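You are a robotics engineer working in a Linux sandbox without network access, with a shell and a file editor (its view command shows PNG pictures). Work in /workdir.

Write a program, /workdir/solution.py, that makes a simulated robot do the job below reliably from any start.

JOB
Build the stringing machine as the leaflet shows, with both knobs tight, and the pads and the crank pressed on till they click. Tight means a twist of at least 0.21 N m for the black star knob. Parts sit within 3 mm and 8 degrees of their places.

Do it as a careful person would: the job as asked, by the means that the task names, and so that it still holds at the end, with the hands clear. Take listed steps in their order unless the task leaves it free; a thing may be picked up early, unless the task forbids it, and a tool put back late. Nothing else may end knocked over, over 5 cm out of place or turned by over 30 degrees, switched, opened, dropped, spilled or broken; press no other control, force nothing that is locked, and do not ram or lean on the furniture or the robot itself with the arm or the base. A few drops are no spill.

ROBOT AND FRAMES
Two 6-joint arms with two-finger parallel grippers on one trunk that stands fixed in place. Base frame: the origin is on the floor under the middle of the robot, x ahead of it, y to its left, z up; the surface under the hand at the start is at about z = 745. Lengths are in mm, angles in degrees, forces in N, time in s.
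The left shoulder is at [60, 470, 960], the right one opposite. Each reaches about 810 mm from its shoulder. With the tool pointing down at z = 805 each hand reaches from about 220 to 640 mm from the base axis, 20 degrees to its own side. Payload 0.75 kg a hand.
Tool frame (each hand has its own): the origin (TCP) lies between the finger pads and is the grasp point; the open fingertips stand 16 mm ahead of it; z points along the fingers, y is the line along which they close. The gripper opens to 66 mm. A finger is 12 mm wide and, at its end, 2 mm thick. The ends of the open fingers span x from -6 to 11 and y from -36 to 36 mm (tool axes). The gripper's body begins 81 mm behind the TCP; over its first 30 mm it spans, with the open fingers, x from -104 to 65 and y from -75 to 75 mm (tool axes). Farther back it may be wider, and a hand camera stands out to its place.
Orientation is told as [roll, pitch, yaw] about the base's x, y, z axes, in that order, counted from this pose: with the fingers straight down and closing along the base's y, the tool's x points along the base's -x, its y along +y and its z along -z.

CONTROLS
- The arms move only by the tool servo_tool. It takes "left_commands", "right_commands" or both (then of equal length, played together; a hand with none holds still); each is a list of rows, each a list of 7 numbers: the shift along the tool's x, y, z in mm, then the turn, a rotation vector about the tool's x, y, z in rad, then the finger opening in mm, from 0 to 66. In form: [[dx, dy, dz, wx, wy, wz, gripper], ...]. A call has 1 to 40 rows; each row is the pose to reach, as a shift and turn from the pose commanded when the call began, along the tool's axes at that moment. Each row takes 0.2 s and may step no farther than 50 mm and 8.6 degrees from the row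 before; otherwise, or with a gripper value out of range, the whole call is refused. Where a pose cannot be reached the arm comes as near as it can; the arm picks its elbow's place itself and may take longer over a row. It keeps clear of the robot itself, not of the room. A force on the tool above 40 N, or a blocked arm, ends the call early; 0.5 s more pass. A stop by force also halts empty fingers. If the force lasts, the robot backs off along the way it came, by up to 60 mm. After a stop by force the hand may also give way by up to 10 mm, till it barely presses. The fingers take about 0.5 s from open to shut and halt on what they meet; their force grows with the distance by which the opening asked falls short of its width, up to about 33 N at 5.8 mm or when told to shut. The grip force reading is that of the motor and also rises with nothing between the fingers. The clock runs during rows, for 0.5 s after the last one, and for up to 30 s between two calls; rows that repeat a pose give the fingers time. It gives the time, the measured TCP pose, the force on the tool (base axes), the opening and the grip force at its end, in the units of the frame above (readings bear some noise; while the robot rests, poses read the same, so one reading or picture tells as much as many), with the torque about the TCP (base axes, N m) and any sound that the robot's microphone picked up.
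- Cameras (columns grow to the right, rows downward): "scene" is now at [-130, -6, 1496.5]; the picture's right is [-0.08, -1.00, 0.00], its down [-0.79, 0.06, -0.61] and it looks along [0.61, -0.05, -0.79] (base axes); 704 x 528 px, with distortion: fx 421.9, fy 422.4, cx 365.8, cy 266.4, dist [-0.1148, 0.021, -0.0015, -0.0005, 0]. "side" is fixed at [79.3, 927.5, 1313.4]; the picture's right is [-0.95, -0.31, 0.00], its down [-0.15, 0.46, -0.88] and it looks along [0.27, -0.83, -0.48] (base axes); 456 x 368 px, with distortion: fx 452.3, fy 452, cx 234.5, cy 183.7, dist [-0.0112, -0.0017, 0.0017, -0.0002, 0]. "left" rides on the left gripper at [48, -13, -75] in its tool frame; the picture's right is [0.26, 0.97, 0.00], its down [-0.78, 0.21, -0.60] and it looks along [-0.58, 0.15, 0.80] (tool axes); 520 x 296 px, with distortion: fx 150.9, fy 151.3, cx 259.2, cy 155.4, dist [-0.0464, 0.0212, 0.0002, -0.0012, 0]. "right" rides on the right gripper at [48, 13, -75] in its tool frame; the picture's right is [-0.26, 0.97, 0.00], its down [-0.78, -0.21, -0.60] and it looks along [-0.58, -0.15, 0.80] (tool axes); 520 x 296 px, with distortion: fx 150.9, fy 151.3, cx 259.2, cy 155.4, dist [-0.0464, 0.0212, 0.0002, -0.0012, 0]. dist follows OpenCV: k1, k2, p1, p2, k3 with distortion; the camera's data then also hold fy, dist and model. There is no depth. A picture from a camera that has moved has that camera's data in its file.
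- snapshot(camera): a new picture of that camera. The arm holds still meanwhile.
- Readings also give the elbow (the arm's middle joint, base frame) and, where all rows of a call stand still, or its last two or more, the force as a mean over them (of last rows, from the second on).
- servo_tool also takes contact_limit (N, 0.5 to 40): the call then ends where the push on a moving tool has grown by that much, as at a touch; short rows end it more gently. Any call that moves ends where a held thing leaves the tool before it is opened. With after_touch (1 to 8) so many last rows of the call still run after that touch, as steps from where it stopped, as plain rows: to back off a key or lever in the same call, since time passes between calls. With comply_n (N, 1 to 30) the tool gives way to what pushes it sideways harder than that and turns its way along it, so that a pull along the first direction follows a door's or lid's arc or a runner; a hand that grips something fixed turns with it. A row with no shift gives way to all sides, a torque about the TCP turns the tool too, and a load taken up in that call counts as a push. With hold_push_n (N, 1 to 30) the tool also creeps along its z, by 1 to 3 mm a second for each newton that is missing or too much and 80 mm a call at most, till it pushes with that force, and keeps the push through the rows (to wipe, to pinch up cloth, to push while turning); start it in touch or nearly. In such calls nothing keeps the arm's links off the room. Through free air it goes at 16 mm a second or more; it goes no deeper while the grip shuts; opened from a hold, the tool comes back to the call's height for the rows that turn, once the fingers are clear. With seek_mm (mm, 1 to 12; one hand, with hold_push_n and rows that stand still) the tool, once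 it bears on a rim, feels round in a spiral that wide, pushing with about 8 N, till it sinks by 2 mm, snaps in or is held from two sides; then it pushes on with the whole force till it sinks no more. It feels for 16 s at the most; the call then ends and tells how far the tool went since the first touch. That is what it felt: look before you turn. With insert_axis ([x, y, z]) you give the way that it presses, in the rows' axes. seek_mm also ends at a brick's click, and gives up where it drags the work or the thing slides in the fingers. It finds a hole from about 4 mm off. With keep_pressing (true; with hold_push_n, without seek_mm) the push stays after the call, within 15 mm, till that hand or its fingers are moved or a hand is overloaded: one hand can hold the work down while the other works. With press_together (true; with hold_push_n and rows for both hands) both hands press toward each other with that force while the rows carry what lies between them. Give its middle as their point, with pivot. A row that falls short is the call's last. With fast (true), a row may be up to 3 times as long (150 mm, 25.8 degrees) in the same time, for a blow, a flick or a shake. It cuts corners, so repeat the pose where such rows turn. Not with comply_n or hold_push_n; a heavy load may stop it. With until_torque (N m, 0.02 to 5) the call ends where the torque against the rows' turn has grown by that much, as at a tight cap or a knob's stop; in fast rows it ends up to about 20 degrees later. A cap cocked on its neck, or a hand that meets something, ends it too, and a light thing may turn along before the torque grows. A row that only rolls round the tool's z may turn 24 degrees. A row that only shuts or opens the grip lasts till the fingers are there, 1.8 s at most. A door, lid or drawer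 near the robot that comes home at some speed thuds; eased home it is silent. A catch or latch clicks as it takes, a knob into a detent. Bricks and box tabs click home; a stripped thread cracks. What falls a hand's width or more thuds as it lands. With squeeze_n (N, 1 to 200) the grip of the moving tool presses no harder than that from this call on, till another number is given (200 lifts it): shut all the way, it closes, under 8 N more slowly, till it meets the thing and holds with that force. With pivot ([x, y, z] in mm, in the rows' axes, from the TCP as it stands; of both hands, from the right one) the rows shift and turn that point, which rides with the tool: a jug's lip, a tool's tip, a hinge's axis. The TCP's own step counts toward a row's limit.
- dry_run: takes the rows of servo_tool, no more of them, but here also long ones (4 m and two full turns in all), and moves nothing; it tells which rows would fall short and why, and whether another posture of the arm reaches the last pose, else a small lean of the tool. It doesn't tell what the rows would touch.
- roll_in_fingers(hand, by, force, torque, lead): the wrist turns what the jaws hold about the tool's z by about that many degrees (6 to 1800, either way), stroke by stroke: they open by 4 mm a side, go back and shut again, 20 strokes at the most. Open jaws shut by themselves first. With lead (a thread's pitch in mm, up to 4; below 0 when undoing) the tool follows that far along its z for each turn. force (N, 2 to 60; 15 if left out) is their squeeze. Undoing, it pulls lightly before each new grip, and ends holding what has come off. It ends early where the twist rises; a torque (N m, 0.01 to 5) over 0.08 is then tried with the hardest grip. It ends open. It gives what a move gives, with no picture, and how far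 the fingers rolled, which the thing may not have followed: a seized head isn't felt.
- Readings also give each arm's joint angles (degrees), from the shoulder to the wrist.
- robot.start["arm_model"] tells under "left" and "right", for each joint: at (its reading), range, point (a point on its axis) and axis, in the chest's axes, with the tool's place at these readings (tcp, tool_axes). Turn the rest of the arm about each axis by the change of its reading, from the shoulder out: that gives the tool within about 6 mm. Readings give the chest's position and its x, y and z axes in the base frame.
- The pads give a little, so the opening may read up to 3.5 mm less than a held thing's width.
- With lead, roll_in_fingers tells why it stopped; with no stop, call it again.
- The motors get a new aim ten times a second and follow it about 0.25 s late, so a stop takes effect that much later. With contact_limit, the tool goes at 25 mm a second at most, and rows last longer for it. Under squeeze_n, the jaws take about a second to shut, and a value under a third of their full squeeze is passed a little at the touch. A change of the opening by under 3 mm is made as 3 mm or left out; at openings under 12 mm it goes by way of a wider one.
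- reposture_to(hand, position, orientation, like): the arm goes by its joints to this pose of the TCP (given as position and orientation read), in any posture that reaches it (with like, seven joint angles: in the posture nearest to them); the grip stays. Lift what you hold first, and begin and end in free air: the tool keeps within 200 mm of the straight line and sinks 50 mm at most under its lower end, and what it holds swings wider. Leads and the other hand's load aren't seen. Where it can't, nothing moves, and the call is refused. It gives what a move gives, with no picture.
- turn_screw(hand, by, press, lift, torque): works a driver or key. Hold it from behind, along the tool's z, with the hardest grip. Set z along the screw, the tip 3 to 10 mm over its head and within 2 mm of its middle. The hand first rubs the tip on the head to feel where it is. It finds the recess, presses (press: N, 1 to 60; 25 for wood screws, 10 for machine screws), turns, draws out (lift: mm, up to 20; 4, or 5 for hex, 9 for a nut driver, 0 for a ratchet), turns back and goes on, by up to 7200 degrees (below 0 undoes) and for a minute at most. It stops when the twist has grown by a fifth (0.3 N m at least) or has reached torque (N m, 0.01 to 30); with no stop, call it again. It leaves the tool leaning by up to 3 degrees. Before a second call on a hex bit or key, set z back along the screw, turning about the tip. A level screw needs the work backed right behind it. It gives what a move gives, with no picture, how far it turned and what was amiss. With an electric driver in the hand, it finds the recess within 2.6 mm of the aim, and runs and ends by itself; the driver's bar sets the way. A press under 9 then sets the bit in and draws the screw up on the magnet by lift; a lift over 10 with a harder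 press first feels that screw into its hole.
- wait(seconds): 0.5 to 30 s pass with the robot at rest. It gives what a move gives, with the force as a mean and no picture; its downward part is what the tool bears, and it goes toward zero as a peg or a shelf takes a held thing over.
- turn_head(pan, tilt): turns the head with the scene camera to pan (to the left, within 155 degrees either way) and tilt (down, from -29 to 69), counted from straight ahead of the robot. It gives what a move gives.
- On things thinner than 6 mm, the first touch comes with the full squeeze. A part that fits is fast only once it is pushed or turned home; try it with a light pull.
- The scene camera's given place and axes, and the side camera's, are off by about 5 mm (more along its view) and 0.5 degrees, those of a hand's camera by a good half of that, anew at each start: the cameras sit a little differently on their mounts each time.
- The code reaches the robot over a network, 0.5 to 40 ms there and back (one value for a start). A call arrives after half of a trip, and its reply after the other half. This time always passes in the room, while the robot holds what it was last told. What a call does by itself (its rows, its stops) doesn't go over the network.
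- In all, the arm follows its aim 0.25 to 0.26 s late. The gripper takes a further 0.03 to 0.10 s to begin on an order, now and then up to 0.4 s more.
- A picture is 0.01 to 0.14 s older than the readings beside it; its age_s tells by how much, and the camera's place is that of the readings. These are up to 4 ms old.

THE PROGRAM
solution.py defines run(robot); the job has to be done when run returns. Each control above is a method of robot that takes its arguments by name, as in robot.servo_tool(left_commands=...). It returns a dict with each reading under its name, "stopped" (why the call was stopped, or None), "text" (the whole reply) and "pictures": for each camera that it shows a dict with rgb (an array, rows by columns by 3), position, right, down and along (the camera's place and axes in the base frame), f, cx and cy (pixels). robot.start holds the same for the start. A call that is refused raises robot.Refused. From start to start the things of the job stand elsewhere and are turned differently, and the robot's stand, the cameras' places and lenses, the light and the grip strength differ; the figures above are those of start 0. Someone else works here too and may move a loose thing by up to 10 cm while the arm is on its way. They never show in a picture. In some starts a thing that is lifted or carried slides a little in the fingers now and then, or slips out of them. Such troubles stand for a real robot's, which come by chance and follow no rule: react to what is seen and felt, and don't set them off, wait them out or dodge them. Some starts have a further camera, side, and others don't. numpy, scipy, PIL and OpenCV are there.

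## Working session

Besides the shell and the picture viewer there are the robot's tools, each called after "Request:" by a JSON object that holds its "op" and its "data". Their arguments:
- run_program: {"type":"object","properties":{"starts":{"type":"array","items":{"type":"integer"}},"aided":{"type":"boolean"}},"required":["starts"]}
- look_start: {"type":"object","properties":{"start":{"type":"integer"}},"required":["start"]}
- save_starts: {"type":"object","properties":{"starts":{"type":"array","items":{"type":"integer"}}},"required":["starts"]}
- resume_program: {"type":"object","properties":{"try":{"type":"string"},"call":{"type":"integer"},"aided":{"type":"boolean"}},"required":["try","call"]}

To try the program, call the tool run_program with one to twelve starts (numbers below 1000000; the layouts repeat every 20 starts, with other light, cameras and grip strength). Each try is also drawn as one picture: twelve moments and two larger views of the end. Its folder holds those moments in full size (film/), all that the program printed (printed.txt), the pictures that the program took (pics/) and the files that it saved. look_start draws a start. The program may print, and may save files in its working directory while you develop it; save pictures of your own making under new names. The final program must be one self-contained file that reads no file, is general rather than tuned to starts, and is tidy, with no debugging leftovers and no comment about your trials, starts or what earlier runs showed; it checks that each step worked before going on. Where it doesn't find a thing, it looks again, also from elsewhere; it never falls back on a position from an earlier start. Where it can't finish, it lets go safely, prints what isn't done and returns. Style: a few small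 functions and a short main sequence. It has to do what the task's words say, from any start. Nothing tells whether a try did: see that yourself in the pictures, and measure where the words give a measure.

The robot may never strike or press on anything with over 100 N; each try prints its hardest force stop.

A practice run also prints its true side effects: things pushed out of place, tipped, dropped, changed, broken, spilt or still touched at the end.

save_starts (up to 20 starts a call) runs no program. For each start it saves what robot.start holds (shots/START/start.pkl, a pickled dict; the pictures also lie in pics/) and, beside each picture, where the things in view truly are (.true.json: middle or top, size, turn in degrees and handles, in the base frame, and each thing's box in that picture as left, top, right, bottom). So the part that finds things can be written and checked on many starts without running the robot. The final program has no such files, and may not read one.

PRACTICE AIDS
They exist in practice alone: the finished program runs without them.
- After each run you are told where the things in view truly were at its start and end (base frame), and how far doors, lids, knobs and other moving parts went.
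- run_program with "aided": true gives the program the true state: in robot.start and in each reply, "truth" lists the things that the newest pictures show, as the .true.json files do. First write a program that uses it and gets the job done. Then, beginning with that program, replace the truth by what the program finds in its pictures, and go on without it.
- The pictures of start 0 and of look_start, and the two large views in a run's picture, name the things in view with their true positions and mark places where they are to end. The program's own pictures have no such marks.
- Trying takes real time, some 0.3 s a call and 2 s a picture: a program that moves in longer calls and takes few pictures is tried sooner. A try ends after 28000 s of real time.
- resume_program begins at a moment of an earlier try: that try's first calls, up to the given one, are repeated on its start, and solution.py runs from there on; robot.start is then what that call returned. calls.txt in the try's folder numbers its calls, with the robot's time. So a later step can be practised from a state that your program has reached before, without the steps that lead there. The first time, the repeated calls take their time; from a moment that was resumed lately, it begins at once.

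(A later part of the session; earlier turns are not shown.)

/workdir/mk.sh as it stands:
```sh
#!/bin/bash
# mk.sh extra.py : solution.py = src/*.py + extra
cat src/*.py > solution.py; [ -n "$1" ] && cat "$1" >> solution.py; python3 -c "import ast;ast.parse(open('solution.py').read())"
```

```bash
cd /workdir && ls runs/057_start141 runs/057_start141/film && cat xg.py && sed -n 1,330p src/l_build.py
```

```text
runs/057_start141:
calls.txt
film
film.png
pics
printed.txt
solution.py
state_63.pkl
state_94.pkl
trace.txt
views.pkl

runs/057_start141/film:
00_0s.png
01_15s.png
02_51s.png
03_80s.png
04_98s.png
05_124s.png
06_163s.png
07_220s.png
08_271s.png
09_318s.png
10_400s.png
11_450s.png

import os as _os
_S=int(_os.getcwd().split('start')[-1]) if 'start' in _os.getcwd() else 0
_peck4,_lower4,_stops4,_enter4=peck,lower,stops_for,enter
def peck(arm,tool,above,level,firmly):
    if arm.load:
        G['np']=G.get('np',0)+1
        if G['np']<=2: tool=shifted(tool,X*4.5*(-1)**G['np'])
    return _peck4(arm,tool,above,level,firmly)
def lower(arm,tool,step):
    if arm.load and _S%2: tr('no lowering',arm.above(tool));return True
    return _lower4(arm,tool,step)
def enter(w,arm,step,place):
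    if arm.load and _S>=160 and not G.get('aside'):
        G['aside']=1;hover(w,arm,place,36);raise Setback('forced')
    return _enter4(w,arm,step,place)
def stops_for(w,part,near,**o): return [] if o and _S>=180 else _stops4(w,part,near,**o)
def build(w,steps):
    for step in steps[:2]:
        w.tried=[];step.done=persist(w,advance,step)


# ---------------------------------------------------------------- building

DRIFT = -0.7 * Y  # how the left hand strays as it comes down and bears; the right one strays the other way
LOADED_DRIFT = 0.6 * X - 0.4 * Y  # how much more either hand strays with the bar in it
BY_THE_BEAM = Grips(BAR, grip_at((110, 0, 7), Y, 48, (4,), 0, BOTH))
BY_THE_TAIL = Grips(FORK, grip_at((-29, 0, 4.6), Y, 28, (4,)))
BY_A_PIN = Grips(FORK, (grip for x, y in FORK_PINS for grip in grip_at((x, y, 18), unit(Y * x - X * y), 7.4, (4,), 0, BOTH)))


def helping(world, step):
    """The arm that holds the bar down during a step, its pose for that if it has one, and its hand there."""
    side = step.side(world)
    arm = world.arms[int(side > 0)]
    tool = holding_pose(world, arm, step.seat(world)[:3, 3]) if side else None
    return arm, tool, [] if tool is None else hand_at(tool, 0)


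def peck(arm, tool, above, level, firmly):
    """From a height above the tool pose, lowers the held part onto or past a level. Gives the height reached, or None."""
    if not arm.settle(shifted(tool, Z * above), 0.7 if firmly else 1.5):
        return None
    arm.slide_to(shifted(tool, Z * (level - 7)), 0.15)
    if firmly and level - 3.5 <= arm.above(tool) < level + 0.5:
        arm.slide_to(shifted(tool, Z * (level - 11)), 0.15)
    return arm.above(tool)


def enter(world, arm, step, place):
    """Lowers the held part at its measured place, and then at spots round that, till it sinks past the first entry.

    A part that sinks but a little is first set down well aside, to feel the height of the tip.
    Gives the tool pose that has the part in its place.
    """
    top, touches, drift = step.entries[0], [], DRIFT * arm.side + LOADED_DRIFT * (arm.load > 0)
    offsets = [spin(Z * (ring * 60 + turn) * arm.side * DEG) @ X * (1.3 + 0.4 * ring) * (turn > 0) - drift
               for ring in range(4) for turn in (0, 120, 240, 360)]
    for offset in [None] * (top < 15) + offsets:
        tool = hover(world, arm, place, top + 12)
        level = max(touches) - tool[2, 3] if touches else top - max((tool @ (arm.as_taken - arm.in_hand))[2, 3], 0)
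        aim = shifted(tool, world.base.pose[:3, 0] * 6.5 if offset is None else offset)
        height = peck(arm, aim, max(level, top) + 8, level, offset is not None)
        if height is not None:
            if offset is not None and height < level - 3.5:
                return shifted(aim, Z * (level - top) * bool(touches))
            touches.append(arm.tool()[2, 3])
            if arm.overtaxed(arm.tool()):
                arm.draw_in()
            else:
                arm.slide_to(shifted(arm.tool(), Z * (top + 22 - height)), 0.25)
    raise Setback(f"the {step.kind.name} doesn't go on")


def lower(arm, tool, step):
    """Lowers the held part past the step's further entries, feeling for the way where it catches.

    Tells if it may be let go; a heavy part slides down the rest of the way by itself.
    """
    for entry in step.entries[1:]:
        if arm.above(tool) > entry - 3:
            arm.slide_to(shifted(tool, Z * (entry - 7)), 0.15)
        if arm.above(tool) > entry - 3:
            arm.seek(6)
            if arm.above(tool) > entry - 3:
                return False
            tool = pose(np.r_[arm.tool()[:2, 3], tool[2, 3]], tool[:3, :3])
    if not step.screws and arm.above(tool) > 2:
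        arm.slide_to(shifted(tool, -Z), 0.18)
    return step.screws or arm.above(tool) < (step.entries[0] - 5 if arm.load else 8)


def press(arm, limit):
    """Pushes down harder and harder till something clicks, and takes the push off again."""
    start = arm.aim
    while not arm.clicked and arm.reading("contact_force")[2] < limit and abs(arm.aim - start).max() < 8 * DEG:
        if not arm.bear_down(3):
            break
    arm.follow([arm.joints], 0.2)


def set_on(world, arm, step, like):
    """Brings the held part down on its place as far as it goes; like is its pose there.

    A disc that catches swings round in the fingers, so it has one try for each grip.
    """
    for _ in range(1 if step.kind.disc else 3):
        tool = enter(world, arm, step, lambda: step.mouth(world) @ like)
        aside = (step.seat(world) - step.mouth(world))[:3, 3] * (1 - Z)
        if np.linalg.norm(aside) > 0.5:
            arm.slide_to(shifted(arm.tool(), aside), 0.15)
        if lower(arm, shifted(tool, aside), step) or not draw_out(arm, step.entries[0] + 22 - arm.above(tool)):
            if step.clicks:
                press(arm, 30)
            return
    raise Setback(f"the {step.kind.name} doesn't go down")


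def mount(world, step):
    """Fetches a part and sets it in the step's place. One that slips out right over it is looked for there."""
    helper, holding, beside = helping(world, step)
    side, seat, rise = step.side(world), step.seat(world), step.entries[0] + 22
    swings = range(-30, 31, 10) if step.kind.name == "bar" else (0,)
    arm, at = fetch(world, step.kind, side, lambda part: Station(world, part, seat, rise, False, side, beside, swings=swings),
                    lambda: hold_down(world, helper, holding))
    part, like, arm.clicked = arm.held, inverse(seat) @ at, False
    try:
        set_on(world, arm, step, like)
    except Setback:
        if arm.held or np.linalg.norm((arm.tool() @ arm.in_hand - seat)[:2, 3]) > 15:
            raise
    let_go(world, arm, rise)
    step.hold(world, part, flat(0, 0, 0, wrapped(yaw_of(like), 2 * np.pi / step.kind.turns)))
    step.fast = arm.clicked if step.clicks else not step.screws
    let_up(world)


def gauge(world, step):
    """Looks at the step's place and gives the part's height over its seat; raises Setback if it isn't there."""
    part = step.part
    views = world.look_round(part)
    world.measure(views, [part])
    world.built.remove(part)
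    tries, turns = [], {"knob": (0, 20, 40), "bar": range(-36, 37, 3), "fork": range(-6, 7, 3)}.get(step.kind.name, (0,))
    for height, turn in itertools.product((0, 3.5, 7.5, *step.entries), turns):
        trial = Part(step.kind, step.seat(world) @ flat(0, 0, height, turn * DEG))
        trial.sure = sureness([0.7, 0.7, 3], [1, 1, max(step.play, 2)])
        fit(views, [trial], world.things(), (3, 2, 1.5), still=True)
        tries.append((merit(world, trial, views) - height / 400, trial.pose))
    share, seen = max(tries, key=lambda t: t[0])
    world.last_seen, found = part.middle(), inverse(step.seat(world)) @ seen
    if share < 0.25:
        if step.done:
            world.built.append(part)
        else:
            step.part = None
        raise Setback(f"the {step.kind.name} isn't seen in its place")
    step.hold(world, part, flat(0, 0, found[2, 3] * (found[2, 3] > step.low), yaw_of(found)))
    world.measure(views)
    return found[2, 3]


def push_home(world, step):
    """Presses the part down with the shut fingertips."""
    part, side = step.part, step.side(world)
    helper, holding, beside = helping(world, step)
    spot = carry(part.pose, [8 * (step.kind.name == "crank"), 0, part.shape.hulls[0][:, 2].max()])
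    arm = helper.other if side else world.nearer_arm(spot)
    tool = poke_at(world, arm, spot, beside)[1]
    if tool is None:
        raise Setback(f"no hand can press the {step.kind.name}")
    hold_down(world, helper, holding)
    world.tried.append(tool)
    arm.clicked = False
    touch(world, arm, tool, exactly=True)
    press(arm, 33 if step.clicks else 16)
    arm.slide_to(drawn_back(arm.tool(), 35))
    step.fast |= arm.clicked
    let_up(world)


def tighten(arm, strokes, height):
    """Turns on in small steps from where the knob began to resist. Tells if the twist rose enough."""
    start, gap = strokes.angle(arm.tool()), arm.gap
    for angle in np.arange(start, start + strokes.SPARE, 1.5):
        step = arm.joints_to(strokes.tool(angle + 1.5, height)) - arm.joints_to(strokes.tool(angle, height))
        arm.send([arm.aim + step] * 2)
        twist = arm.reading("ft_torque")[2]
        if (twist > TIGHT and angle > start + 4) or (twist > 0.45 and arm.gap > gap + 1.2):
            return True
    return False


def screw_down(world, step, height):
    """Turns the knob down stroke by stroke till it is tight."""
    helper, holding, beside = helping(world, step)
    arm, knob = helper.other, step.part
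    strokes = plan_strokes(world, arm, knob, step.seat(world), beside)
    hold_down(world, helper, holding)
    arm.opening = strokes.OPENING
    world.travel(arm, arm.joints_to(strokes.tool(0, 45)))
    strokes.seat = shifted(strokes.seat, (world.correction(arm) @ step.seat(world) - strokes.seat)[:3, 3])
    arm.slide_to(strokes.tool(0, height))
    for _ in range(int((height / PITCH + 2) * 360 / strokes.span)):
        arm.settle(strokes.tool(0, height), 1.5)
        arm.fingers_to(0)
        if not 22 < arm.gap < 35:
            raise Setback("the fingers missed the knob")
        turned = arm.send(arm.aims_for(arm.joints_to(strokes.arc(0, strokes.span, height - 1.5)[1:])), until_torque=0.25)
        step.fast = not turned and tighten(arm, strokes, height)
        angle = strokes.angle(arm.tool())
        height = max(height - PITCH * angle / 360, 0)
        arm.fingers_to(strokes.OPENING)
        if step.fast:
            break
        if arm.adrift:
            arm.jump_to(arm.joints)
        arm.follow(arm.joints_to(strokes.arc(angle, 0, height + 1)), 1.3)
    arm.slide_to(shifted(arm.tool(), Z * 35))
    let_up(world)


def free_hands(world):
    for arm in world.arms:
        if arm.held and world.room(world.moving_with(arm, arm.tool()), (), 4) < 4 and not draw_out(arm, 50):
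            leave(world, arm, arm.tool() @ arm.in_hand)
        if not (arm.held or arm.pressing) and world.room(hand_at(arm.tool(), arm.gap), world.boards, 15) < 15 or arm.tool()[2, 3] < 810:
            arm.fingers_to(arm.opening if arm.held else min(max(arm.opening, arm.gap + 9), OPEN))
            arm.slide_to(backed_off(arm.tool(), 45))
    let_up(world)
    for arm in world.arms:
        if arm.held:
            put_aside(world, arm)


def withdraw(world):
    if world.furniture:
        free_hands(world)
    for arm in world.arms:
        world.park(arm)
    return True


def persist(world, action, *arguments, tries=14):
    """Repeats an action, recovering from each setback, till it tells that it has worked."""
    troubled = False
    for _ in range(tries):
        try:
            if troubled and world.furniture:
                free_hands(world)
                world.check_base()
                search_for_missing(world)
            troubled = False
            if action(world, *arguments):
                return True
        except (Setback, world.robot.Refused) as trouble:
            print(f"trying again: {trouble}")
            troubled = True
    return False


def prepare(world, step):
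    """Straightens the part that the step will lock, or looks where the clamped fork has its pins."""
    if step.kind.name == "pin":
        persist(world, straighten, step.locks, 0.5, [step.locks], BY_THE_BEAM, tries=4)
    elif step.kind.name == "knob":
        persist(world, straighten, step.locks, 1.3, [step.locks], BY_A_PIN, tries=3)
    elif step.kind.name == "pad":
        step.on.play = 0.7
        gauge(world, step.on)


def advance(world, step):
    """Does what a step still needs. True once the part is seen in its place and is fast."""
    if step.part is None:
        prepare(world, step)
        mount(world, step)
    height = gauge(world, step)
    if step.fast and height < step.low:
        return True
    if step.screws and height < 11:
        screw_down(world, step, height)
    elif step.kind.name in ("pin", "pad", "crank") and height < step.entries[0] - 3:
        push_home(world, step)
    else:
        step.take_back(world)
    return False


def straighten(world, step, within, handles, grips):
    """Takes the play out of a part's heading by closing the fingers round one of the handles, which turn with it."""
    gauge(world, step)
    askew = yaw_of(inverse(step.seat(world)) @ step.part.pose)
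    if abs(askew) < within * DEG:
        return True
    turns = [step.part.pose @ flat(0, 0, 0, -askew * share) @ inverse(step.part.pose) for share in (0, 0.5, 1)]
    ways = [[Station(world, handle.part, turn @ handle.part.pose, 40, True, grips=grips) for turn in turns] for handle in handles]
    first, middle, last = min(ways, key=lambda stations: stations[0].costs.min())
    index, width = first.best(middle, last), grips.widths[0]
    arm, tool, straight = world.arms[index[0]], first.tools[index[1:]], last.tools[index[1:]]
    arm.opening = width + 18
    world.travel(arm, arm.joints_to(shifted(tool, Z * 40)))
    as_read = world.correction(arm)
    arm.slide_to(as_read @ tool, 0.25)
    arm.slide_to(as_read @ straight, 0.1)
    arm.settle(as_read @ straight, 0.7)
    for opening in (width + 8, width + 4, width, width + 18):
        arm.fingers_to(opening)
    arm.slide_to(shifted(arm.tool(), Z * 40))
    return False


def survey(world):
    views = world.get_bearings()
    world.last_seen = world.base.pose[:3, 3]
    search(world, table_spots(world), views, FLOORS[:2])
    search_for_missing(world)


def build(world, steps):
    for step in steps:
        world.tried = []
        step.done = persist(world, advance, step)
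        if not (step.done or step.clicks and step.part):
            return
    bar, pin, forks = steps[1], steps[2], [step for step in steps if step.kind.name == "fork"]
    if not persist(world, straighten, bar, 0.5, forks, BY_THE_TAIL, tries=6):
        bar.done = persist(world, straighten, bar, 0.9, forks, BY_THE_TAIL, tries=3)
    pin.done = False
    pin.done = persist(world, advance, pin)


def run(robot):
    world, steps = World(robot), leaflet()
    try:
        survey(world)
        build(world, steps)
    except (Setback, robot.Refused) as trouble:
        print(f"giving up: {trouble}")
    persist(world, withdraw, tries=3)
    undone = [step.kind.name for step in steps if not step.done]
    print(f"not done: {', '.join(undone)}" if undone else "the stringing machine is built")
```

```bash
cd /workdir && cat src/k_hands.py && cat runs/057_start141/calls.txt | sed -n 90,160p | cut -c1-200
```

```text
# ---------------------------------------------------------------- taking and setting down


def search(world, spots, views=(), floors=FLOORS):
    find_parts(world, world.cover(spots, views), spots, floors)


def search_for_missing(world):
    """Looks for missing parts round the place where one was last seen, and then all over the table."""
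    spots = table_spots(world, True)
    apart = np.linalg.norm((spots - world.last_seen)[:, :2], axis=1)
    left = spots[:, 1] > world.base.pose[1, 3]
    nearer = left == (world.last_seen[1] > world.base.pose[1, 3])
    for chosen in (apart < 130, apart < 260, nearer, ~nearer):
        if world.missing() and chosen.any():
            search(world, spots[chosen])


def inspect(world, part):
    """Refits a loose part to close pictures, those of a lying pad along its bore; forgets it if it isn't there."""
    bore = part.pose[:3, 2]
    sights = (unit(bore - 0.7 * Z), unit(-bore - 0.7 * Z), -Z) if part.kind.name == "pad" and abs(bore[2]) < 0.7 else [None] * 3
    views = world.look_round(part, sights)
    world.loose.remove(part)
    world.last_seen = part.middle()
    seen = improved(world, part, views) if views else part
    if seen.merit < 0.4:
        raise Setback(f"the {part.kind.name} is no longer where it was")
    part.pose, part.merit, part.even, part.inspected = seen.pose, seen.merit, seen.even, True
    world.loose.append(part)


def sight(world, arm):
    """Measures how the part lies in the hand. Gives the step from where the arm takes its tool to be to where it is.

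    It counts as slid or swung round in the fingers only if that fits the picture clearly better, a small part the more so.
    """
    shape, view = arm.held.shape, arm.look()
    world.measure([view], held=[Body(shape, view.tool @ arm.in_hand, margin=3)])
    for finger in view.blockers[:2]:
        finger.margin = 0.5
    tool = view.pose @ inverse(arm.mount())
    axes, tries = np.kron(np.eye(2), tool[:3, :3]), []
    firm = axes @ sureness([0.65, 0.5, 0.4], [0.4, 0.8, 0.7]) @ axes.T
    firm = np.linalg.inv(np.linalg.inv(firm) + np.diag([0, 0, 1, 0, 0, 0]))
    slack = axes @ sureness([2, 0.6, 2], [0.6, 5, 0.7]) @ axes.T
    doubt = np.clip((20 / shape.radius) ** 2, 0.03, 0.35)
    starts = [(slid, 0, firm, 0.08 * (slid > 0) + slid / 100) for slid in (0, 3, 6, 9)]
    starts += [(slid, swung, slack, doubt + slid / 50) for slid in (0, 5) for swung in (0, -10, 10)]
    for slid, swung, sure, handicap in starts:
        at = tool @ pose(Z * 10, spin(Y * swung * DEG)) @ pose(-Z * 10) @ arm.as_taken
        body = Body(shape, shifted(at, -Z * slid), sure)
        fit([view], [body], (), (2.5, 1.5) if sure is firm else (4, 2.5, 1.5), still=True)
        tries.append((np.divide(*agreement([view], [body])) - handicap, body.pose))
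    arm.in_hand = inverse(tool) @ max(tries, key=lambda t: t[0])[1]
    return tool @ inverse(view.tool)


def take(world, arm, source, index):
    """Takes and lifts a loose part. False if a look from above asks for a closer look and a new plan."""
    part, grip, width = source.part, source.grips.poses[index[2]], source.grips.widths[index[2]]
    part.pose, arm.opening = source.poses[index[1]], source.openings[index]
    world.travel(arm, arm.joints_to(backed_off(part.pose @ grip, 60)))
    view = arm.look()
    seen = Part(part.kind, part.pose)
    seen.sure = sureness([2, 2, 0.05], [0.05, 0.05, 3]) if part.even else sureness(1, 2)
    fit([view], [seen], world.things([part]), (3, 2, 1.5), still=True)
    world.loose.remove(part)
    there = merit(world, seen, [view])
    world.loose.append(part)
    if there < (0.15 if part.inspected else 0.4):
        part.inspected, part.merit = False, 0.0
        return False
    part.pose, world.last_seen = seen.pose, seen.middle()
    tool = part.pose @ grip
    start = backed_off(tool, np.clip(carry(part.pose, part.shape.corners)[:, 2].max() - tool[2, 3] + 22, 10, 30))
    world.loose.remove(part)
    world.tried.append(tool)
    arm.slide_to(start)
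    arm.settle(start, 1.2)
    if not arm.slide_to(tool, 0.25) or arm.above(tool) > 3.5:
        raise Setback(f"the fingers didn't get down to the {part.kind.name}")
    arm.fingers_to(0)
    if not width - 6.5 < arm.gap < width + 4.5:
        raise Setback(f"the fingers closed to {arm.gap:.0f} mm on the {part.kind.name}")
    off = gap_between(inverse(arm.tool()) @ part.pose, inverse(grip))
    arm.held, arm.in_hand, arm.width = part, nudged(inverse(grip), off * [1, 0, 1, 0, 1, 0]), arm.gap
    arm.as_taken, arm.load = arm.in_hand, source.grips.load
    if not arm.slide_to(shifted(arm.tool(), Z * 55)):
        raise Setback(f"the {part.kind.name} is stuck")
    return True


def draw_out(arm, rise):
    """Lifts the held part, gently at first. False if it is stuck."""
    start = arm.tool()
    arm.slide_to(shifted(start, Z * 18), 0.25)
    if arm.above(start) < 8:
        arm.follow([arm.joints], 0.2)
        return False
    return arm.slide_to(shifted(start, Z * rise), 0.25)


def hover(world, arm, place, height):
    """Brings the held part to a height over its place, which is a function as that place is measured anew.

    Gives the tool pose that has the part in its place.
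    """
    world.travel(arm, arm.joints_to(arm.sparing(shifted(place() @ inverse(arm.in_hand), Z * (height + 10)))))
    world.last_seen = place()[:3, 3]
    tool = inverse(sight(world, arm)) @ place() @ inverse(arm.in_hand)
    if leeway(arm.joints_to(tool)) < -4 or world.room(hand_at(tool, arm.gap)[:1], (), 3) < 2:
        raise Setback(f"the {arm.held.kind.name} has shifted too far in the hand")
    arm.slide_to(shifted(tool, Z * height))
    return tool


def let_go(world, arm, rise):
    arm.held, arm.load = None, 0.0
    wide = min(arm.width + 20, OPEN)
    arm.fingers_to(wide if clearance(hand_at(arm.tool(), wide), world.loose, 4) > 3 else min(arm.width + 11, OPEN))
    arm.slide_to(backed_off(arm.tool(), rise))


def leave(world, arm, at):
    """Lets go of the held part, which then lies loose at the pose."""
    part = arm.held
    let_go(world, arm, 45)
    part.pose, part.merit, part.even, part.inspected = at, 0.0, True, False
    world.loose.append(part)


def put(world, arm, at):
    tool = hover(world, arm, lambda: at, 24)
    arm.settle(shifted(tool, Z * 18), 1.5)
    arm.slide_to(shifted(tool, -Z * 1.5), 0.2)
    leave(world, arm, at)


def put_back(world, arm):
    """Sets the held part down where it was taken, however it has swung in the fingers since."""
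    tool = arm.held.pose @ inverse(arm.as_taken)
    world.travel(arm, arm.joints_to(shifted(tool, Z * 70)))
    arm.slide_to(shifted(tool, Z * 2), 0.2)
    leave(world, arm, arm.held.pose)


def put_aside(world, arm):
    """Sets what the hand holds on a free spot that suits the way it is held, or else back."""
    grips = Grips(arm.held.shape, [(inverse(arm.in_hand), arm.width + 2, 0.0)], arm.load, -np.inf)
    stops = stops_for(world, arm.held, arm.tool()[:3, 3], side=arm.side, grips=grips)
    for stop in sorted(stops, key=lambda stop: stop.costs.min()):
        with contextlib.suppress(Setback):
            if arm.held:
                put(world, arm, stop.poses[stop.best()[1]])
    if arm.held:
        put_back(world, arm)


def fetch(world, kind, side, goal_for, help_out):
    """Takes a part of the kind in a grip that suits its goal, setting it down on the way where that is needed.

    help_out puts the other hand in its place by the goal. Gives the arm and the pose that the part is to have.
    """
    parts = sorted((part for part in world.loose if part.kind is kind), key=lambda part: -side * part.middle()[1])
    for _ in range(10):
        if not parts:
            break
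        part = parts[0]
        if not (part.plain() or part.inspected):
            inspect(world, part)
        goal = goal_for(part)
        legs = next_leg(world, part, goal)[1]
        if not legs:
            part.inspected, part.merit = False, 0.0
            parts.pop(0)
            continue
        source, target, hand, grip = legs[0]
        arm, at = world.arms[hand], target.poses[target.choice(hand, grip)[1]]
        index = source.choice(hand, grip)
        if target is goal and crowding(lifting(source.tools[index[1:]], 60), goal.beside) < 2:
            help_out()
        else:
            let_up(world)
        if take(world, arm, source, index):
            if target is goal:
                help_out()
                return arm, at
            put(world, arm, at)
    raise Setback(f"no {kind.name} could be taken")


def touch(world, arm, tool, exactly=False):
    """Sets the shut fingertips down at the pose, if asked exactly as a picture from over it shows it."""
    arm.opening = 0.0
    world.travel(arm, arm.joints_to(drawn_back(tool, 40)))
    if exactly:
        tool = world.correction(arm) @ tool
    arm.slide_to(shifted(tool, Z * 12))
    arm.settle(shifted(tool, Z * 7), 1.5)
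    arm.slide_to(shifted(tool, -Z * 2), 0.2)


def hold_down(world, arm, tool):
    if tool is not None and not arm.pressing:
        touch(world, arm, tool)
        arm.pressing, world.other_hand = 18.0, hand_at(arm.tool(), 0)
        arm.bear_down(arm.pressing)


def let_up(world):
    for arm in world.arms:
        if arm.pressing:
            arm.slide_to(shifted(arm.tool(), Z * 12), 0.25)
            arm.pressing, world.other_hand = 0.0, []
            arm.slide_to(drawn_back(arm.tool(), 30))
90 284.1 s servo_tool
91 286.4 s servo_tool
92 286.4 s snapshot
93 290.1 s servo_tool
94 290.1 s snapshot
95 298.4 s servo_tool
96 298.4 s snapshot
97 300.1 s servo_tool
98 302.2 s servo_tool
99 303.8 s servo_tool
100 306.1 s servo_tool
101 312.2 s servo_tool
102 312.2 s snapshot
103 313.7 s servo_tool
104 315.2 s servo_tool
105 316.7 s servo_tool
106 318.2 s servo_tool
107 320.3 s servo_tool
108 324.7 s servo_tool
109 330.6 s servo_tool
110 333.1 s servo_tool
111 333.1 s snapshot
112 334.6 s servo_tool
113 336.1 s servo_tool
114 338.1 s servo_tool
115 339.6 s servo_tool
116 343.9 s servo_tool
117 350.1 s servo_tool
118 352.4 s servo_tool
119 352.4 s snapshot
120 353.9 s servo_tool
121 355.4 s servo_tool
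122 356.9 s servo_tool
123 358.4 s servo_tool
124 359.9 s servo_tool
125 361.4 s servo_tool
126 362.9 s servo_tool
127 365.1 s servo_tool
128 366.6 s servo_tool
129 370.9 s servo_tool
130 377.1 s servo_tool
131 379.6 s servo_tool
132 379.6 s snapshot
133 381.5 s servo_tool
134 383.0 s servo_tool
135 384.5 s servo_tool
136 387.0 s servo_tool
137 388.8 s servo_tool
138 393.5 s servo_tool
139 400.0 s servo_tool
140 402.6 s servo_tool
141 402.6 s snapshot
142 404.7 s servo_tool
143 406.2 s servo_tool
144 407.7 s servo_tool
145 409.2 s servo_tool
146 410.8 s servo_tool
147 412.3 s servo_tool
148 413.8 s servo_tool
149 417.5 s servo_tool
150 418.6 s servo_tool
151 420.8 s servo_tool
152 424.3 s servo_tool
153 424.3 s snapshot
154 432.1 s servo_tool
155 432.1 s snapshot
156 445.8 s servo_tool
157 450.1 s servo_tool
```

View /workdir/runs/057_start141/film.png

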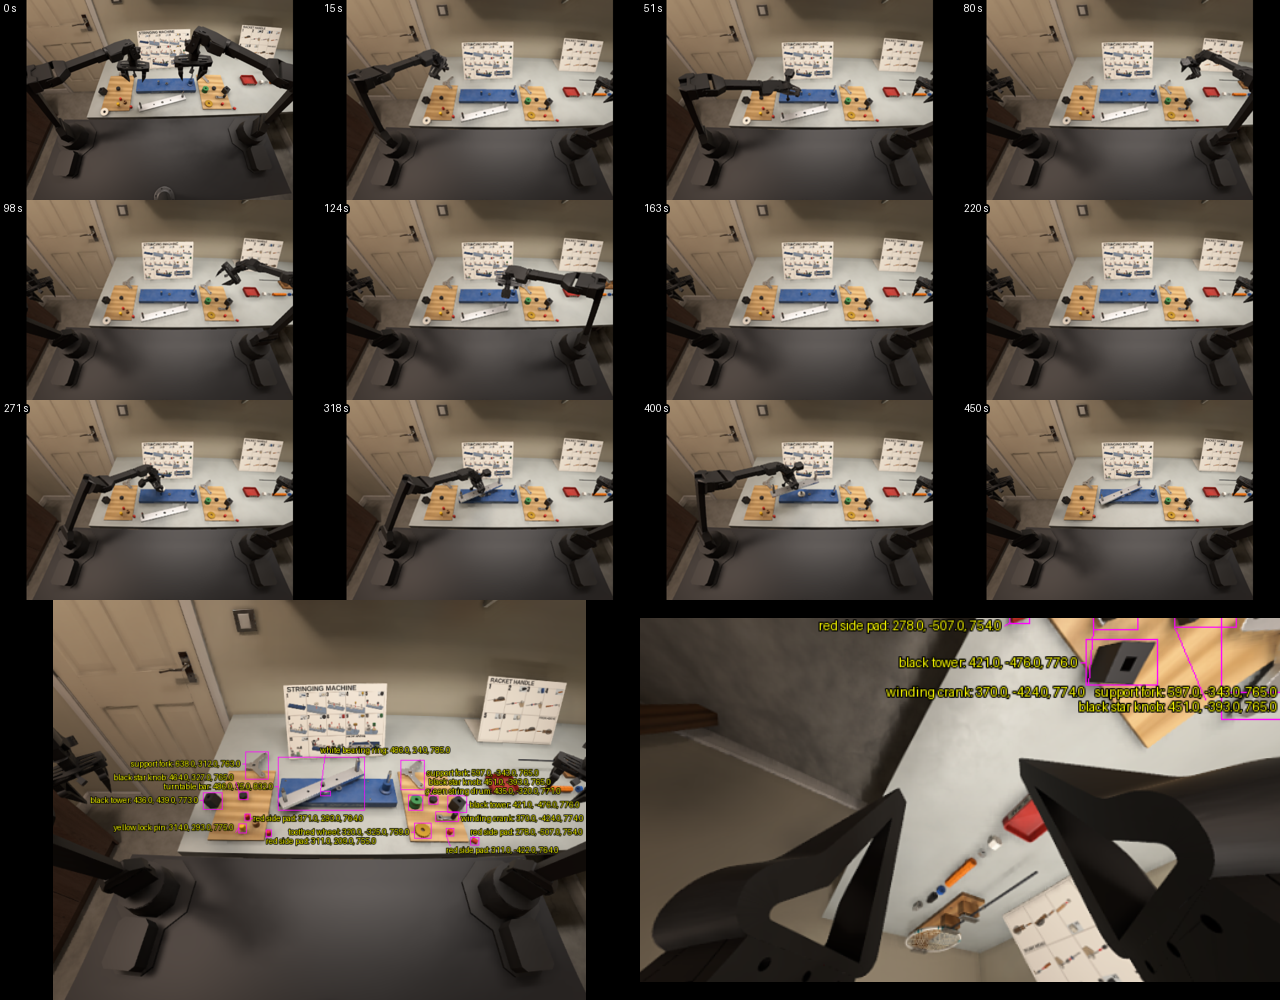

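```bash
cd /workdir && cat src/e_arm.py && for s in 146 151 158 164 197; do echo == $s; tail -n +2 runs/057_start$s/trace.txt | grep -v "every row" | cut -c1-170; done
```

```text
# ---------------------------------------------------------------- an arm that learns its own errors

OPEN = 66.0
FRICTION = np.array([0.3, 0.22, 0.2, 0.11, 0.1, 0.3]) * DEG
STIFFNESS = np.array([75, 220, 210, 55, 92, 55])
ERROR_SPREADS = np.r_[[2.5 * DEG] * 6, 9, 9, 7, [0.5 * DEG] * 3, [2.5] * 3, [0.4 * DEG] * 3]


class Setback(Exception):
    """A step did not work out and has to be tried anew."""


def hand_at(tool, opening):
    return [Body(HOUSING, tool)] + [Body(FINGERS[s], tool @ pose((0, s * opening / 2, 0))) for s in (1, -1)]


def sag(side, joints, load=0.0):
    """How far the soft joints give way under the arm's own weight and a load in N."""
    tool, axes, points = chain(side, joints)
    out = (points - points[0])[:, :2] @ [np.cos(joints[0]), -side * np.sin(joints[0])]
    torques = (np.cross(tool[:3, 3] - points, -Z * load) * axes).sum(1) / 1000
    return np.array([0, out[4] / 400, (out[4] - out[2]) / 545, 0, 0, 0]) * DEG + torques / STIFFNESS


class Arm:
    """One arm. Tool poses are true ones, in the frame in which the table and the machine's base are placed.

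    errors holds the joints' offsets, the step of the arm's foot and the step of the camera on its mount.
    """

    def __init__(self, robot, name):
        self.robot, self.name, self.side = robot, name, 1 if name == "left" else -1
        self.errors = np.zeros(18)
        self.opening, self.way, self.trim = OPEN, np.ones(6), np.zeros(6)
        self.held, self.as_taken, self.in_hand, self.width, self.load, self.other = None, None, None, 0.0, 0.0, None
        self.pressing, self.adrift, self.clicked = 0.0, False, False
        self.note(robot.start)
        self.aim = self.joints
        camera = chain(self.side, self.joints)[0] @ camera_mount(self.side)
        self.picture_offset = np.array(robot.start["pictures"][name]["position"]) - camera[:3, 3]

    def note(self, reply):
        self.reply = reply
        self.joints = joints_for(self.side, pose_as_read(self.reading("position"), self.reading("orientation")))
        self.gap = self.reading("finger_gap")
        self.clicked |= bool(re.search("heard:.*(snap|click)", reply["text"]))

    def reading(self, what):
        return self.reply[f"{self.name}_{what}"]

    def foot(self):
        place = pose(shoulder(self.side))
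        return nudged(place, self.errors[6:12]) @ inverse(place)

    def mount(self):
        return nudged(camera_mount(self.side), self.errors[12:])

    def tool(self, joints=None):
        return self.foot() @ chain(self.side, (self.joints if joints is None else joints) + self.errors[:6])[0]

    def joints_to(self, tool):
        return joints_for(self.side, inverse(self.foot()) @ tool) - self.errors[:6]

    def camera_steps(self, joints):
        """The camera's pose, and its step (6 x 18) for each of the errors."""
        tool = self.tool(joints)
        camera = tool @ self.mount()
        foot = levered(camera[:3, 3] - shoulder(self.side))
        turns = joint_steps(self.side, joints + self.errors[:6], camera[:3, 3] - self.errors[6:9])
        return camera, np.c_[turns, foot, np.kron(np.eye(2), tool[:3, :3])]

    def look(self):
        view = View(self.robot.snapshot(camera=self.name)["pictures"][self.name])
        view.joints = joints_for(self.side, shifted(view.told, -self.picture_offset) @ inverse(camera_mount(self.side)))
        view.gap = self.gap
        self.place_view(view)
        return view

    def place_view(self, view, rest=np.zeros(6)):
        """Sets the view's pose by what the arm has learnt, but for the step in rest."""
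        view.tool = self.tool(view.joints)
        view.guess, view.sure = view.tool @ self.mount(), sureness(0.4, 0.12)
        view.pose = nudged(view.guess, rest)
        view.blockers = [Body(FINGERS[s], view.tool @ pose((0, s * view.gap / 2, 0)), margin=2.5) for s in (1, -1)]

    def correct(self, step, views):
        self.errors = self.errors + step
        for view in views:
            self.place_view(view, gap_between(view.pose, view.guess))

    def send(self, aims, **options):
        """Commands the joint angles in aims one after the other, with rows put in where a step is too long."""
        path = [self.aim]
        for aim in aims:
            step = gap_between(chain(self.side, aim)[0], chain(self.side, path[-1])[0])
            count = int(max(np.linalg.norm(step[:3]) / 44, np.linalg.norm(step[3:]) / (8 * DEG))) + 1
            path += list(np.linspace(path[-1], aim, count + 1)[1:])
        for first in range(1, len(path), 40):
            stopped = self.play(path[first:first + 40], options)
            if stopped:
                break
        if self.held and self.gap < self.width - 6:
            name, self.held, self.load = self.held.kind.name, None, 0.0
            raise Setback(f"the {name} slipped out of the {self.name} hand")
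        return not stopped

    def rows_to(self, tools):
        steps = [inverse(chain(self.side, self.aim)[0]) @ tool for tool in tools]
        return {f"{self.name}_commands": [[*map(float, np.r_[step[:3, 3], spin_of(step), self.opening])] for step in steps]}

    def may_go(self, tool):
        """Whether the robot lets the hand come this near to its own body."""
        tool = shifted(chain(self.side, self.joints_to(tool))[0], -2 * (X + Z))
        return (clearance(hand_at(tool, OPEN), [Body(PLATE, np.eye(4))], 45) >= 45
                or "no clear posture" not in self.robot.dry_run(**self.rows_to([tool]))["text"])

    def play(self, aims, options):
        """One call of servo_tool. A stop takes the commands of both arms back to where the arms are."""
        reply = self.robot.servo_tool(**self.rows_to([chain(self.side, aim)[0] for aim in aims]), **options)
        self.aim = aims[-1]
        for arm in (self, self.other):
            arm.note(reply)
            if reply["stopped"]:
                arm.lose_track()
        astray = abs(self.aim - self.joints).max() > 10 * DEG
        if astray or "hold_push_n" in options:
            self.lose_track()
        if reply["stopped"] and self.other.pressing and not self.pressing:
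            self.other.bear_down(self.other.pressing)
            self.note(reply)
        return reply["stopped"] or astray

    def aims_for(self, path):
        """Commands that lead the joints along the path in spite of sag and friction."""
        aims, last = [], self.joints
        self.way[1] *= not self.overtaxed(self.tool())
        for joints in path:
            moving = abs(joints - last) > 0.2 * DEG
            self.way, last = np.where(moving, np.sign(joints - last), self.way), np.where(moving, joints, last)
            give = sag(self.side, joints, self.load)
            aims.append(joints - give + self.trim + (FRICTION + 0.42 * abs(give)) * self.way)
        return aims

    def follow(self, corners, pace=1.0):
        """Goes through the joint angles in corners, gently at both ends. False if it was stopped."""
        corners = np.array([self.joints, *corners])
        lengths = [max(abs(b - a).max() / (6 * DEG), abs(b - a).sum() / (7 * DEG),
                       np.linalg.norm(gap_between(self.tool(b), self.tool(a))[:3]) / 32, 1e-3)
                   for a, b in zip(corners, corners[1:])]
        marks = np.r_[0, np.cumsum(lengths)] / pace
        count = int(np.ceil(marks[-1])) + 2
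        speeds = np.minimum(1, np.minimum(np.arange(count) + 1, count - np.arange(count)) / 2.5)
        times = np.cumsum(speeds) / speeds.sum() * marks[-1]
        return self.send(self.aims_for(np.array([np.interp(times, marks, column) for column in corners.T]).T))

    def overtaxed(self, tool):
        """Whether the shoulder is too weak to lift the load from this pose."""
        return self.load > 0 and self.reach(tool) > 585

    def tipped(self, tool, most):
        """The pose, tipped inward about the held part by as many degrees as it takes for the shoulder not to rise."""
        pivot = pose((tool @ self.in_hand)[:3, 3])
        axis = unit(np.cross(Z, pivot[:3, 3] - shoulder(self.side)))
        tools = np.array([pivot @ pose(axes=spin(axis * tip * DEG)) @ inverse(pivot) @ tool for tip in np.arange(0, most, 0.1)])
        return tools[abs(self.joints_to(tools)[:, 1] - self.joints[1]).argmin()]

    def sparing(self, tool):
        return self.tipped(tool, 9) if self.overtaxed(tool) and self.overtaxed(self.tool()) else tool

    def draw_in(self):
        """Brings the load up and nearer by the elbow and the wrist alone, to where the shoulder can set it level again."""
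        here = self.tool()
        inward = (self.reach(here) - 560) * unit((shoulder(self.side) - here[:3, 3]) * (1 - Z))
        self.follow([self.joints_to(self.tipped(shifted(here, step), 45)) for step in (Z * 55, Z * 75 + inward)], 0.5)
        self.follow([self.joints_to(shifted(here, Z * 75 + inward))], 0.5)

    def slide_to(self, tool, pace=0.4):
        """Moves the tool in a straight line."""
        here = self.tool()
        step = gap_between(self.sparing(tool), here)
        count = int(np.linalg.norm(step[:3]) / 25) + 1
        return self.follow([self.joints_to(nudged(here, step * (k + 1) / count)) for k in range(count)], pace)

    def settle(self, tool, within=1.0):
        """Backs off a little and comes again from above till the tool rests at the pose. Tells if it got near."""
        way = np.where(self.joints_to(tool) - self.joints_to(shifted(tool, Z * 10)) < -0.05 * DEG, -1, 1)
        way[1] *= not self.overtaxed(tool)
        for count, gain in enumerate((0, 0.7, 0.5, 0.4, 0.3, 0.3, 0.3, 0.3, 0.3)):
            if self.miss(tool) < within * (1 + count / 10):
                break
            goal = self.joints_to(self.sparing(tool))
            error = goal - self.joints
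            trim = self.trim + error * np.where((abs(error) > 0.6 * DEG) & (gain > 0), 0.8, gain)
            self.trim = np.clip(trim, -1.5 * DEG, 1.5 * DEG)
            self.send(self.aims_for([goal - way * DEG * back for back in (0.7, 0.7, 0.45, 0.2, 0.0)]))
        return self.miss(tool) < 2.5

    def miss(self, tool):
        """How far the tool is off the pose, counting mostly what lies sideways."""
        return np.linalg.norm(gap_between(self.tool(), self.sparing(tool)) * [1, 1, 0.3, 35, 35, 35])

    def reach(self, at):
        """How far out from the shoulder the pose is."""
        return np.linalg.norm((at[:3, 3] - shoulder(self.side))[:2])

    def above(self, tool):
        """How far the tool is over the pose."""
        return self.tool()[2, 3] - tool[2, 3]

    def jump_to(self, joints):
        """Goes by the joints in free air, which also makes the commanded pose known again."""
        aim = joints - sag(self.side, joints, self.load)
        tool = chain(self.side, aim)[0]
        turns = Rotation.from_matrix(tool[:3, :3] @ POINTING_DOWN).as_euler("xyz", degrees=True)
        try:
            self.note(self.robot.reposture_to(hand=self.name, position=tool[:3, 3].tolist(), orientation=turns.tolist(),
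                                              like=np.insert(aim / DEG, 2, 0).tolist()))
            self.aim, self.trim, self.adrift = aim, np.zeros(6), False
        except self.robot.Refused:
            self.lose_track()

    def lose_track(self):
        """Takes the commanded pose to be where the arm is."""
        self.aim, self.trim, self.adrift = self.joints - sag(self.side, self.joints, self.load), np.zeros(6), True

    def fingers_to(self, opening):
        self.opening = opening
        self.send([self.aim] * 2)

    def bear_down(self, force):
        """From a touch, builds up a straight downward push with the spring of the joints."""
        steps = [sag(self.side, self.joints, share * force) - sag(self.side, self.joints) for share in (0.2, 0.45, 0.7, 0.9, 1, 1)]
        return self.send([self.aim + step for step in steps])

    def seek(self, force, width=4):
        return self.send([self.aim] * 3, hold_push_n=force, seek_mm=width, insert_axis=(-self.tool()[2, :3]).tolist())
== 146
68/191 ===== ring
77/249 inspect ring 0.74 False [287.5 334.6 760.5] [-0.3 -0.   0.9] T[-5.6 -1.5 -1.5] y-114 t18
85/264 take ring left True merit 0.92 lean 4 open 66 gap 51.4 [287.3 334.6 760. ]
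94/289   peck moved [-0.2 -1.4  0. ]/0 T[-5.2 -0.5 -1.1] y-1 t2 bar 0.0 lean 20 set [0.4 0.6] end [ 0.2 -0.1] lv 36 -6.6
95/292  lower True [ 0.5 -0.6  1.3 -0.1 -0.1 -0.2] F[ 1.9 -1.6  5.6]
101/301 gauge ring 1.0 [ 0.3  0.3  0.  -0.  -0.   0.2] m 0.73 T[-5.2  0.   0.3] y-2 t0
101/301 ===== bar
114/323 take bar left True merit 0.74 lean 20 open 66 gap 48.0 [283.1  40.7 786. ]
120/339   peck moved [ 0.5 -0.  -4.9]/1 T[-5.2 -1.9 -1. ] y-60 t0 bar 0.0 lean 20 set [ 0.3 -0.7] end [ 3.2 -4.3] lv 19 7.6
131/364   peck moved [ 0.5  0.2 -5.2]/1 T[-5.5 -1.2 -0.4] y-60 t1 bar 0.0 lean 21 set [ 0.6 -0.8] end [ 1.  -2.5] lv 26 -1.0
145/394   peck moved [ 0.2  0.5 -5.9]/6 T[-6.3 -0.2  0.1] y-60 t3 bar 0.0 lean 25 set [ 1.1 -0.3] end [1.  0.9] lv 26 -10.3
146/397  lower True [ 0.9  1.  -1.   0.2  0.2 -0.1] F[ 2.5 -2.  -1.9]
152/412 gauge bar 0.3 [ 0.2 -1.1  0.   0.   0.  29.8] m 0.75 T[-5.8 -0.   0.3] y-60 t0
154/431 PRINT not done: pin, tower, tower, fork, fork, knob, knob, pad, pad, pad, pad, wheel, drum, crank
== 151
70/205 ===== ring
78/259 take ring left True merit 0.83 lean 19 open 66 gap 51.2 [485.3 331.3 760. ]
86/278   peck moved [-0.1 -0.1  0.1]/0 T[-0.7  2.8 -0.1] y-105 t0 bar 0.0 lean 19 set [ 0.3 -0.2] end [-0.4 -0.6] lv 36 -0.9
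99/297   peck moved [-0.1 -0.1  0.1]/0 T[-1.3  2.1  0. ] y-105 t0 bar 0.0 lean 19 set [ 0.5 -0.9] end [ 0.7 -1.6] lv 35 -0.6
107/308   peck moved [-0.1 -0.1  0.1]/0 T[-1.2  2.8  0.6] y-105 t0 bar 0.0 lean 19 set [ 0.6 -0. ] end [ 1.3 -0.7] lv 34 1.6
114/318   peck moved [-0.1 -0.1  0.1]/0 T[-1.4  3.  -0.6] y-105 t1 bar 0.0 lean 19 set [0.1 0. ] end [-0.2 -1.3] lv 37 -0.8
127/336   settle failed [-1.5  2.1 -3.4  0.5  0.6 -0. ]
127/336   peck moved [-0.1 -0.1  0.1]/0 T[-1.   2.9 -0. ] y-105 t1 bar 0.0 lean 19 set [-1.5  2.1] end [-1.5  2.1] lv 37 None
137/349   peck moved [-0.1 -0.1  0.1]/0 T[-0.7  2.6  0.7] y-105 t1 bar 0.0 lean 19 set [-0.6  0.2] end [-0.5  0.2] lv 35 -10.1
138/351  lower True [-0.  -0.1  0.  -0.1 -0.1 -0. ] F[ 5.4 -3.   6.7]
144/363 gauge ring 0.6 [ 0.4 -0.1  0.   0.  -0.   0.1] m 0.84 T[-2.9  3.1  0.3] y-105 t0
144/363 ===== bar
154/387 take bar left True merit 0.67 lean 30 open 66 gap 47.8 [380.2  66.6 786. ]
165/411   peck moved [-0.   0.2  0.2]/0 T[-1.8  0.9 -0.6] y-60 t0 bar 0.0 lean 29 set [ 0.7 -0.1] end [2.9 1.5] lv 24 -6.9
165/411 no lowering 17.083744322078246
171/426 gauge bar -0.2 [-0.3 -0.   0.   0.   0.  30.2] m 0.76 T[-2.9  3.3  0.3] y-60 t0
173/445 PRINT not done: pin, tower, tower, fork, fork, knob, knob, pad, pad, pad, pad, wheel, drum, crank
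== 158
72/203 ===== ring
80/258 take ring left True merit 0.88 lean 20 open 66 gap 52.8 [451.7 262.5 760. ]
87/276   peck moved [-0.9  0.2  0.6]/0 T[-2.5  4.1 -1.5] y163 t0 bar 0.0 lean 20 set [ 0.5 -0.5] end [-0.2 -0.2] lv 36 -6.3
88/279  lower True [-0.4  0.2  1.5  0.3  0.2 -0. ] F[-8.5  8.4  5.7]
94/288 gauge ring 0.7 [-0.2 -0.5  0.   0.  -0.   0. ] m 0.76 T[-2.9  4.3  0.3] y163 t0
94/288 ===== bar
103/310 take bar left True merit 0.71 lean 30 open 66 gap 47.8 [335.4   0.8 786. ]
109/325   peck moved [ 0.5  0.4 -0.3]/0 T[-3.   3.  -1.1] y120 t0 bar 0.0 lean 30 set [-0.3 -0. ] end [ 2.5 -4.2] lv 24 3.2
116/344   peck moved [ 1.  -0.1 -3.1]/0 T[-2.5  3.8 -0.1] y120 t0 bar 0.0 lean 30 set [0.2 0.1] end [ 0.  -2.1] lv 24 0.6
125/367   peck moved [ 0.8  0.1 -3. ]/1 T[-4.   3.4 -0.1] y120 t1 bar 0.0 lean 31 set [0.2 0.7] end [0.7 1.5] lv 25 -9.5
126/369  lower True [ 0.9  1.2 -0.   0.   0.2  0. ] F[ 1.6 -0.3  0.1]
132/385 gauge bar 0.5 [-0.  -1.2  0.   0.   0.  29.8] m 0.80 T[-3.2  4.5  0.3] y120 t0
134/404 PRINT not done: pin, tower, tower, fork, fork, knob, knob, pad, pad, pad, pad, wheel, drum, crank
== 164
68/194 ===== ring
77/255 inspect ring 0.73 False [364.7 146.6 758.2] [-0.2 -0.   1. ] T[ 3.1  0.5 -1.2] y-6 t14
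87/288 take ring right True merit 0.86 lean 33 open 66 gap 52.3 [365.7 146.9 756.9]
95/312   peck moved [ 0.6 -0.5 -0.1]/0 T[ 2.   0.3 -1.3] y-84 t1 bar 0.0 lean 30 set [0.6 0.3] end [-0.   1.2] lv 36 -5.4
96/315  lower True [-0.2  1.2  1.6  0.1 -0.3  0.5] F[2.7 0.8 4.6]
102/329 gauge ring 1.0 [-0.5  0.6  0.   0.  -0.   0.1] m 0.71 T[0.7 0.7 0.3] y-83 t0
102/329 ===== bar
109/350 take bar right True merit 0.67 lean 29 open 66 gap 47.9 [ 438.4 -160.2  786. ]
113/362 PRINT trying again: forced
130/442 check_base moved 0.0 [26, 30]
136/463 inspect bar 0.65 True [ 437.9 -159.6  786. ] [0. 0. 1.] T[ 1.   0.7 -0. ] y76 t0
142/477 take bar right True merit 0.68 lean 29 open 66 gap 47.9 [ 437.6 -159.8  786. ]
151/498   peck moved [-0.4  0.5 -0.6]/0 T[ 1.8  0.4 -0.2] y60 t0 bar 0.0 lean 29 set [0.3 0.8] end [4.1 0.4] lv 23 -6.4
152/500  lower True [-0.   0.9  0.6  0.2 -0.4  0.5] F[-17.3 -11.8  -3.5]
159/521 gauge bar 1.9 [ -0.9  -0.5   0.    0.    0.  -29.3] m 0.63 T[ 0.8 -0.7  0.3] y61 t0
161/538 PRINT not done: pin, tower, tower, fork, fork, knob, knob, pad, pad, pad, pad, wheel, drum, crank
== 197
73/203 ===== ring
80/254 take ring left True merit 0.70 lean 20 open 66 gap 52.8 [465.8 248.1 760. ]
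89/274   peck moved [0.4 0.1 0.4]/1 T[-6.9 -3.4 -0.5] y12 t0 bar 0.0 lean 19 set [ 0.1 -0.7] end [0.1 0.1] lv 36 -10.4
90/276  lower True [ 0.1  0.3  1.3 -0.2 -0.1  0. ] F[1.5 1.4 7. ]
96/288 gauge ring 2.4 [ 0.6 -0.   0.   0.  -0.  -0. ] m 0.72 T[-7.1 -1.2  0.3] y12 t0
96/288 ===== bar
105/322 take bar right True merit 0.69 lean 29 open 66 gap 47.8 [321.  -79.8 786. ]
109/335 PRINT trying again: forced
125/411 check_base moved 0.0 [13, 37]
131/435 inspect bar 0.71 True [319.8 -80.9 786. ] [ 0. -0.  1.] T[-8.1 -1.  -0. ] y-83 t0
139/462 take bar right True merit 0.72 lean 30 open 66 gap 48.0 [319.1 -81.2 786. ]
146/481   peck moved [-0.5  0.6 -0.1]/0 T[-6.  -1.9 -0.6] y-120 t0 bar 0.0 lean 29 set [-0.4  0.3] end [2. 5.] lv 24 2.3
156/509   peck moved [-0.5  0.6 -0.1]/0 T[-5.8 -2.5 -0.3] y-120 t0 bar 0.0 lean 29 set [-0.1  0.3] end [1.  2.5] lv 26 -0.0
166/536   peck moved [-0.5  0.5 -0.2]/0 T[-5.7 -2.1 -0.2] y-120 t0 bar 0.0 lean 29 set [ 0.1 -0.6] end [-0.2 -1.2] lv 26 -10.8
166/536 no lowering 13.241191684448722
174/563 gauge bar 0.3 [  0.3   0.2   0.    0.    0.  -29.9] m 0.72 T[-7.4 -1.4  0.3] y-120 t0
176/579 PRINT not done: pin, tower, tower, fork, fork, knob, knob, pad, pad, pad, pad, wheel, drum, crank
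```

```bash
cd /workdir && ./mk.sh && python -c "import ast;ast.parse(open('solution.py').read())" && python -m pyflakes solution.py 2>&1 | head; wc -l solution.py; grep -n "open(\|pickle\|truth\|tr(\|import " solution.py; cp solution.py sol_058.py; rm -rf src_bak9; cp -r src src_bak9
```

```text
python3.13: No module named pyflakes
2213 solution.py
1:import contextlib
2:import itertools
3:import re
5:import cv2
6:import numpy as np
7:from scipy.spatial import ConvexHull, cKDTree
8:from scipy.spatial.transform import Rotation
294:            setattr(self, name, getattr(self, name)[rows])
```

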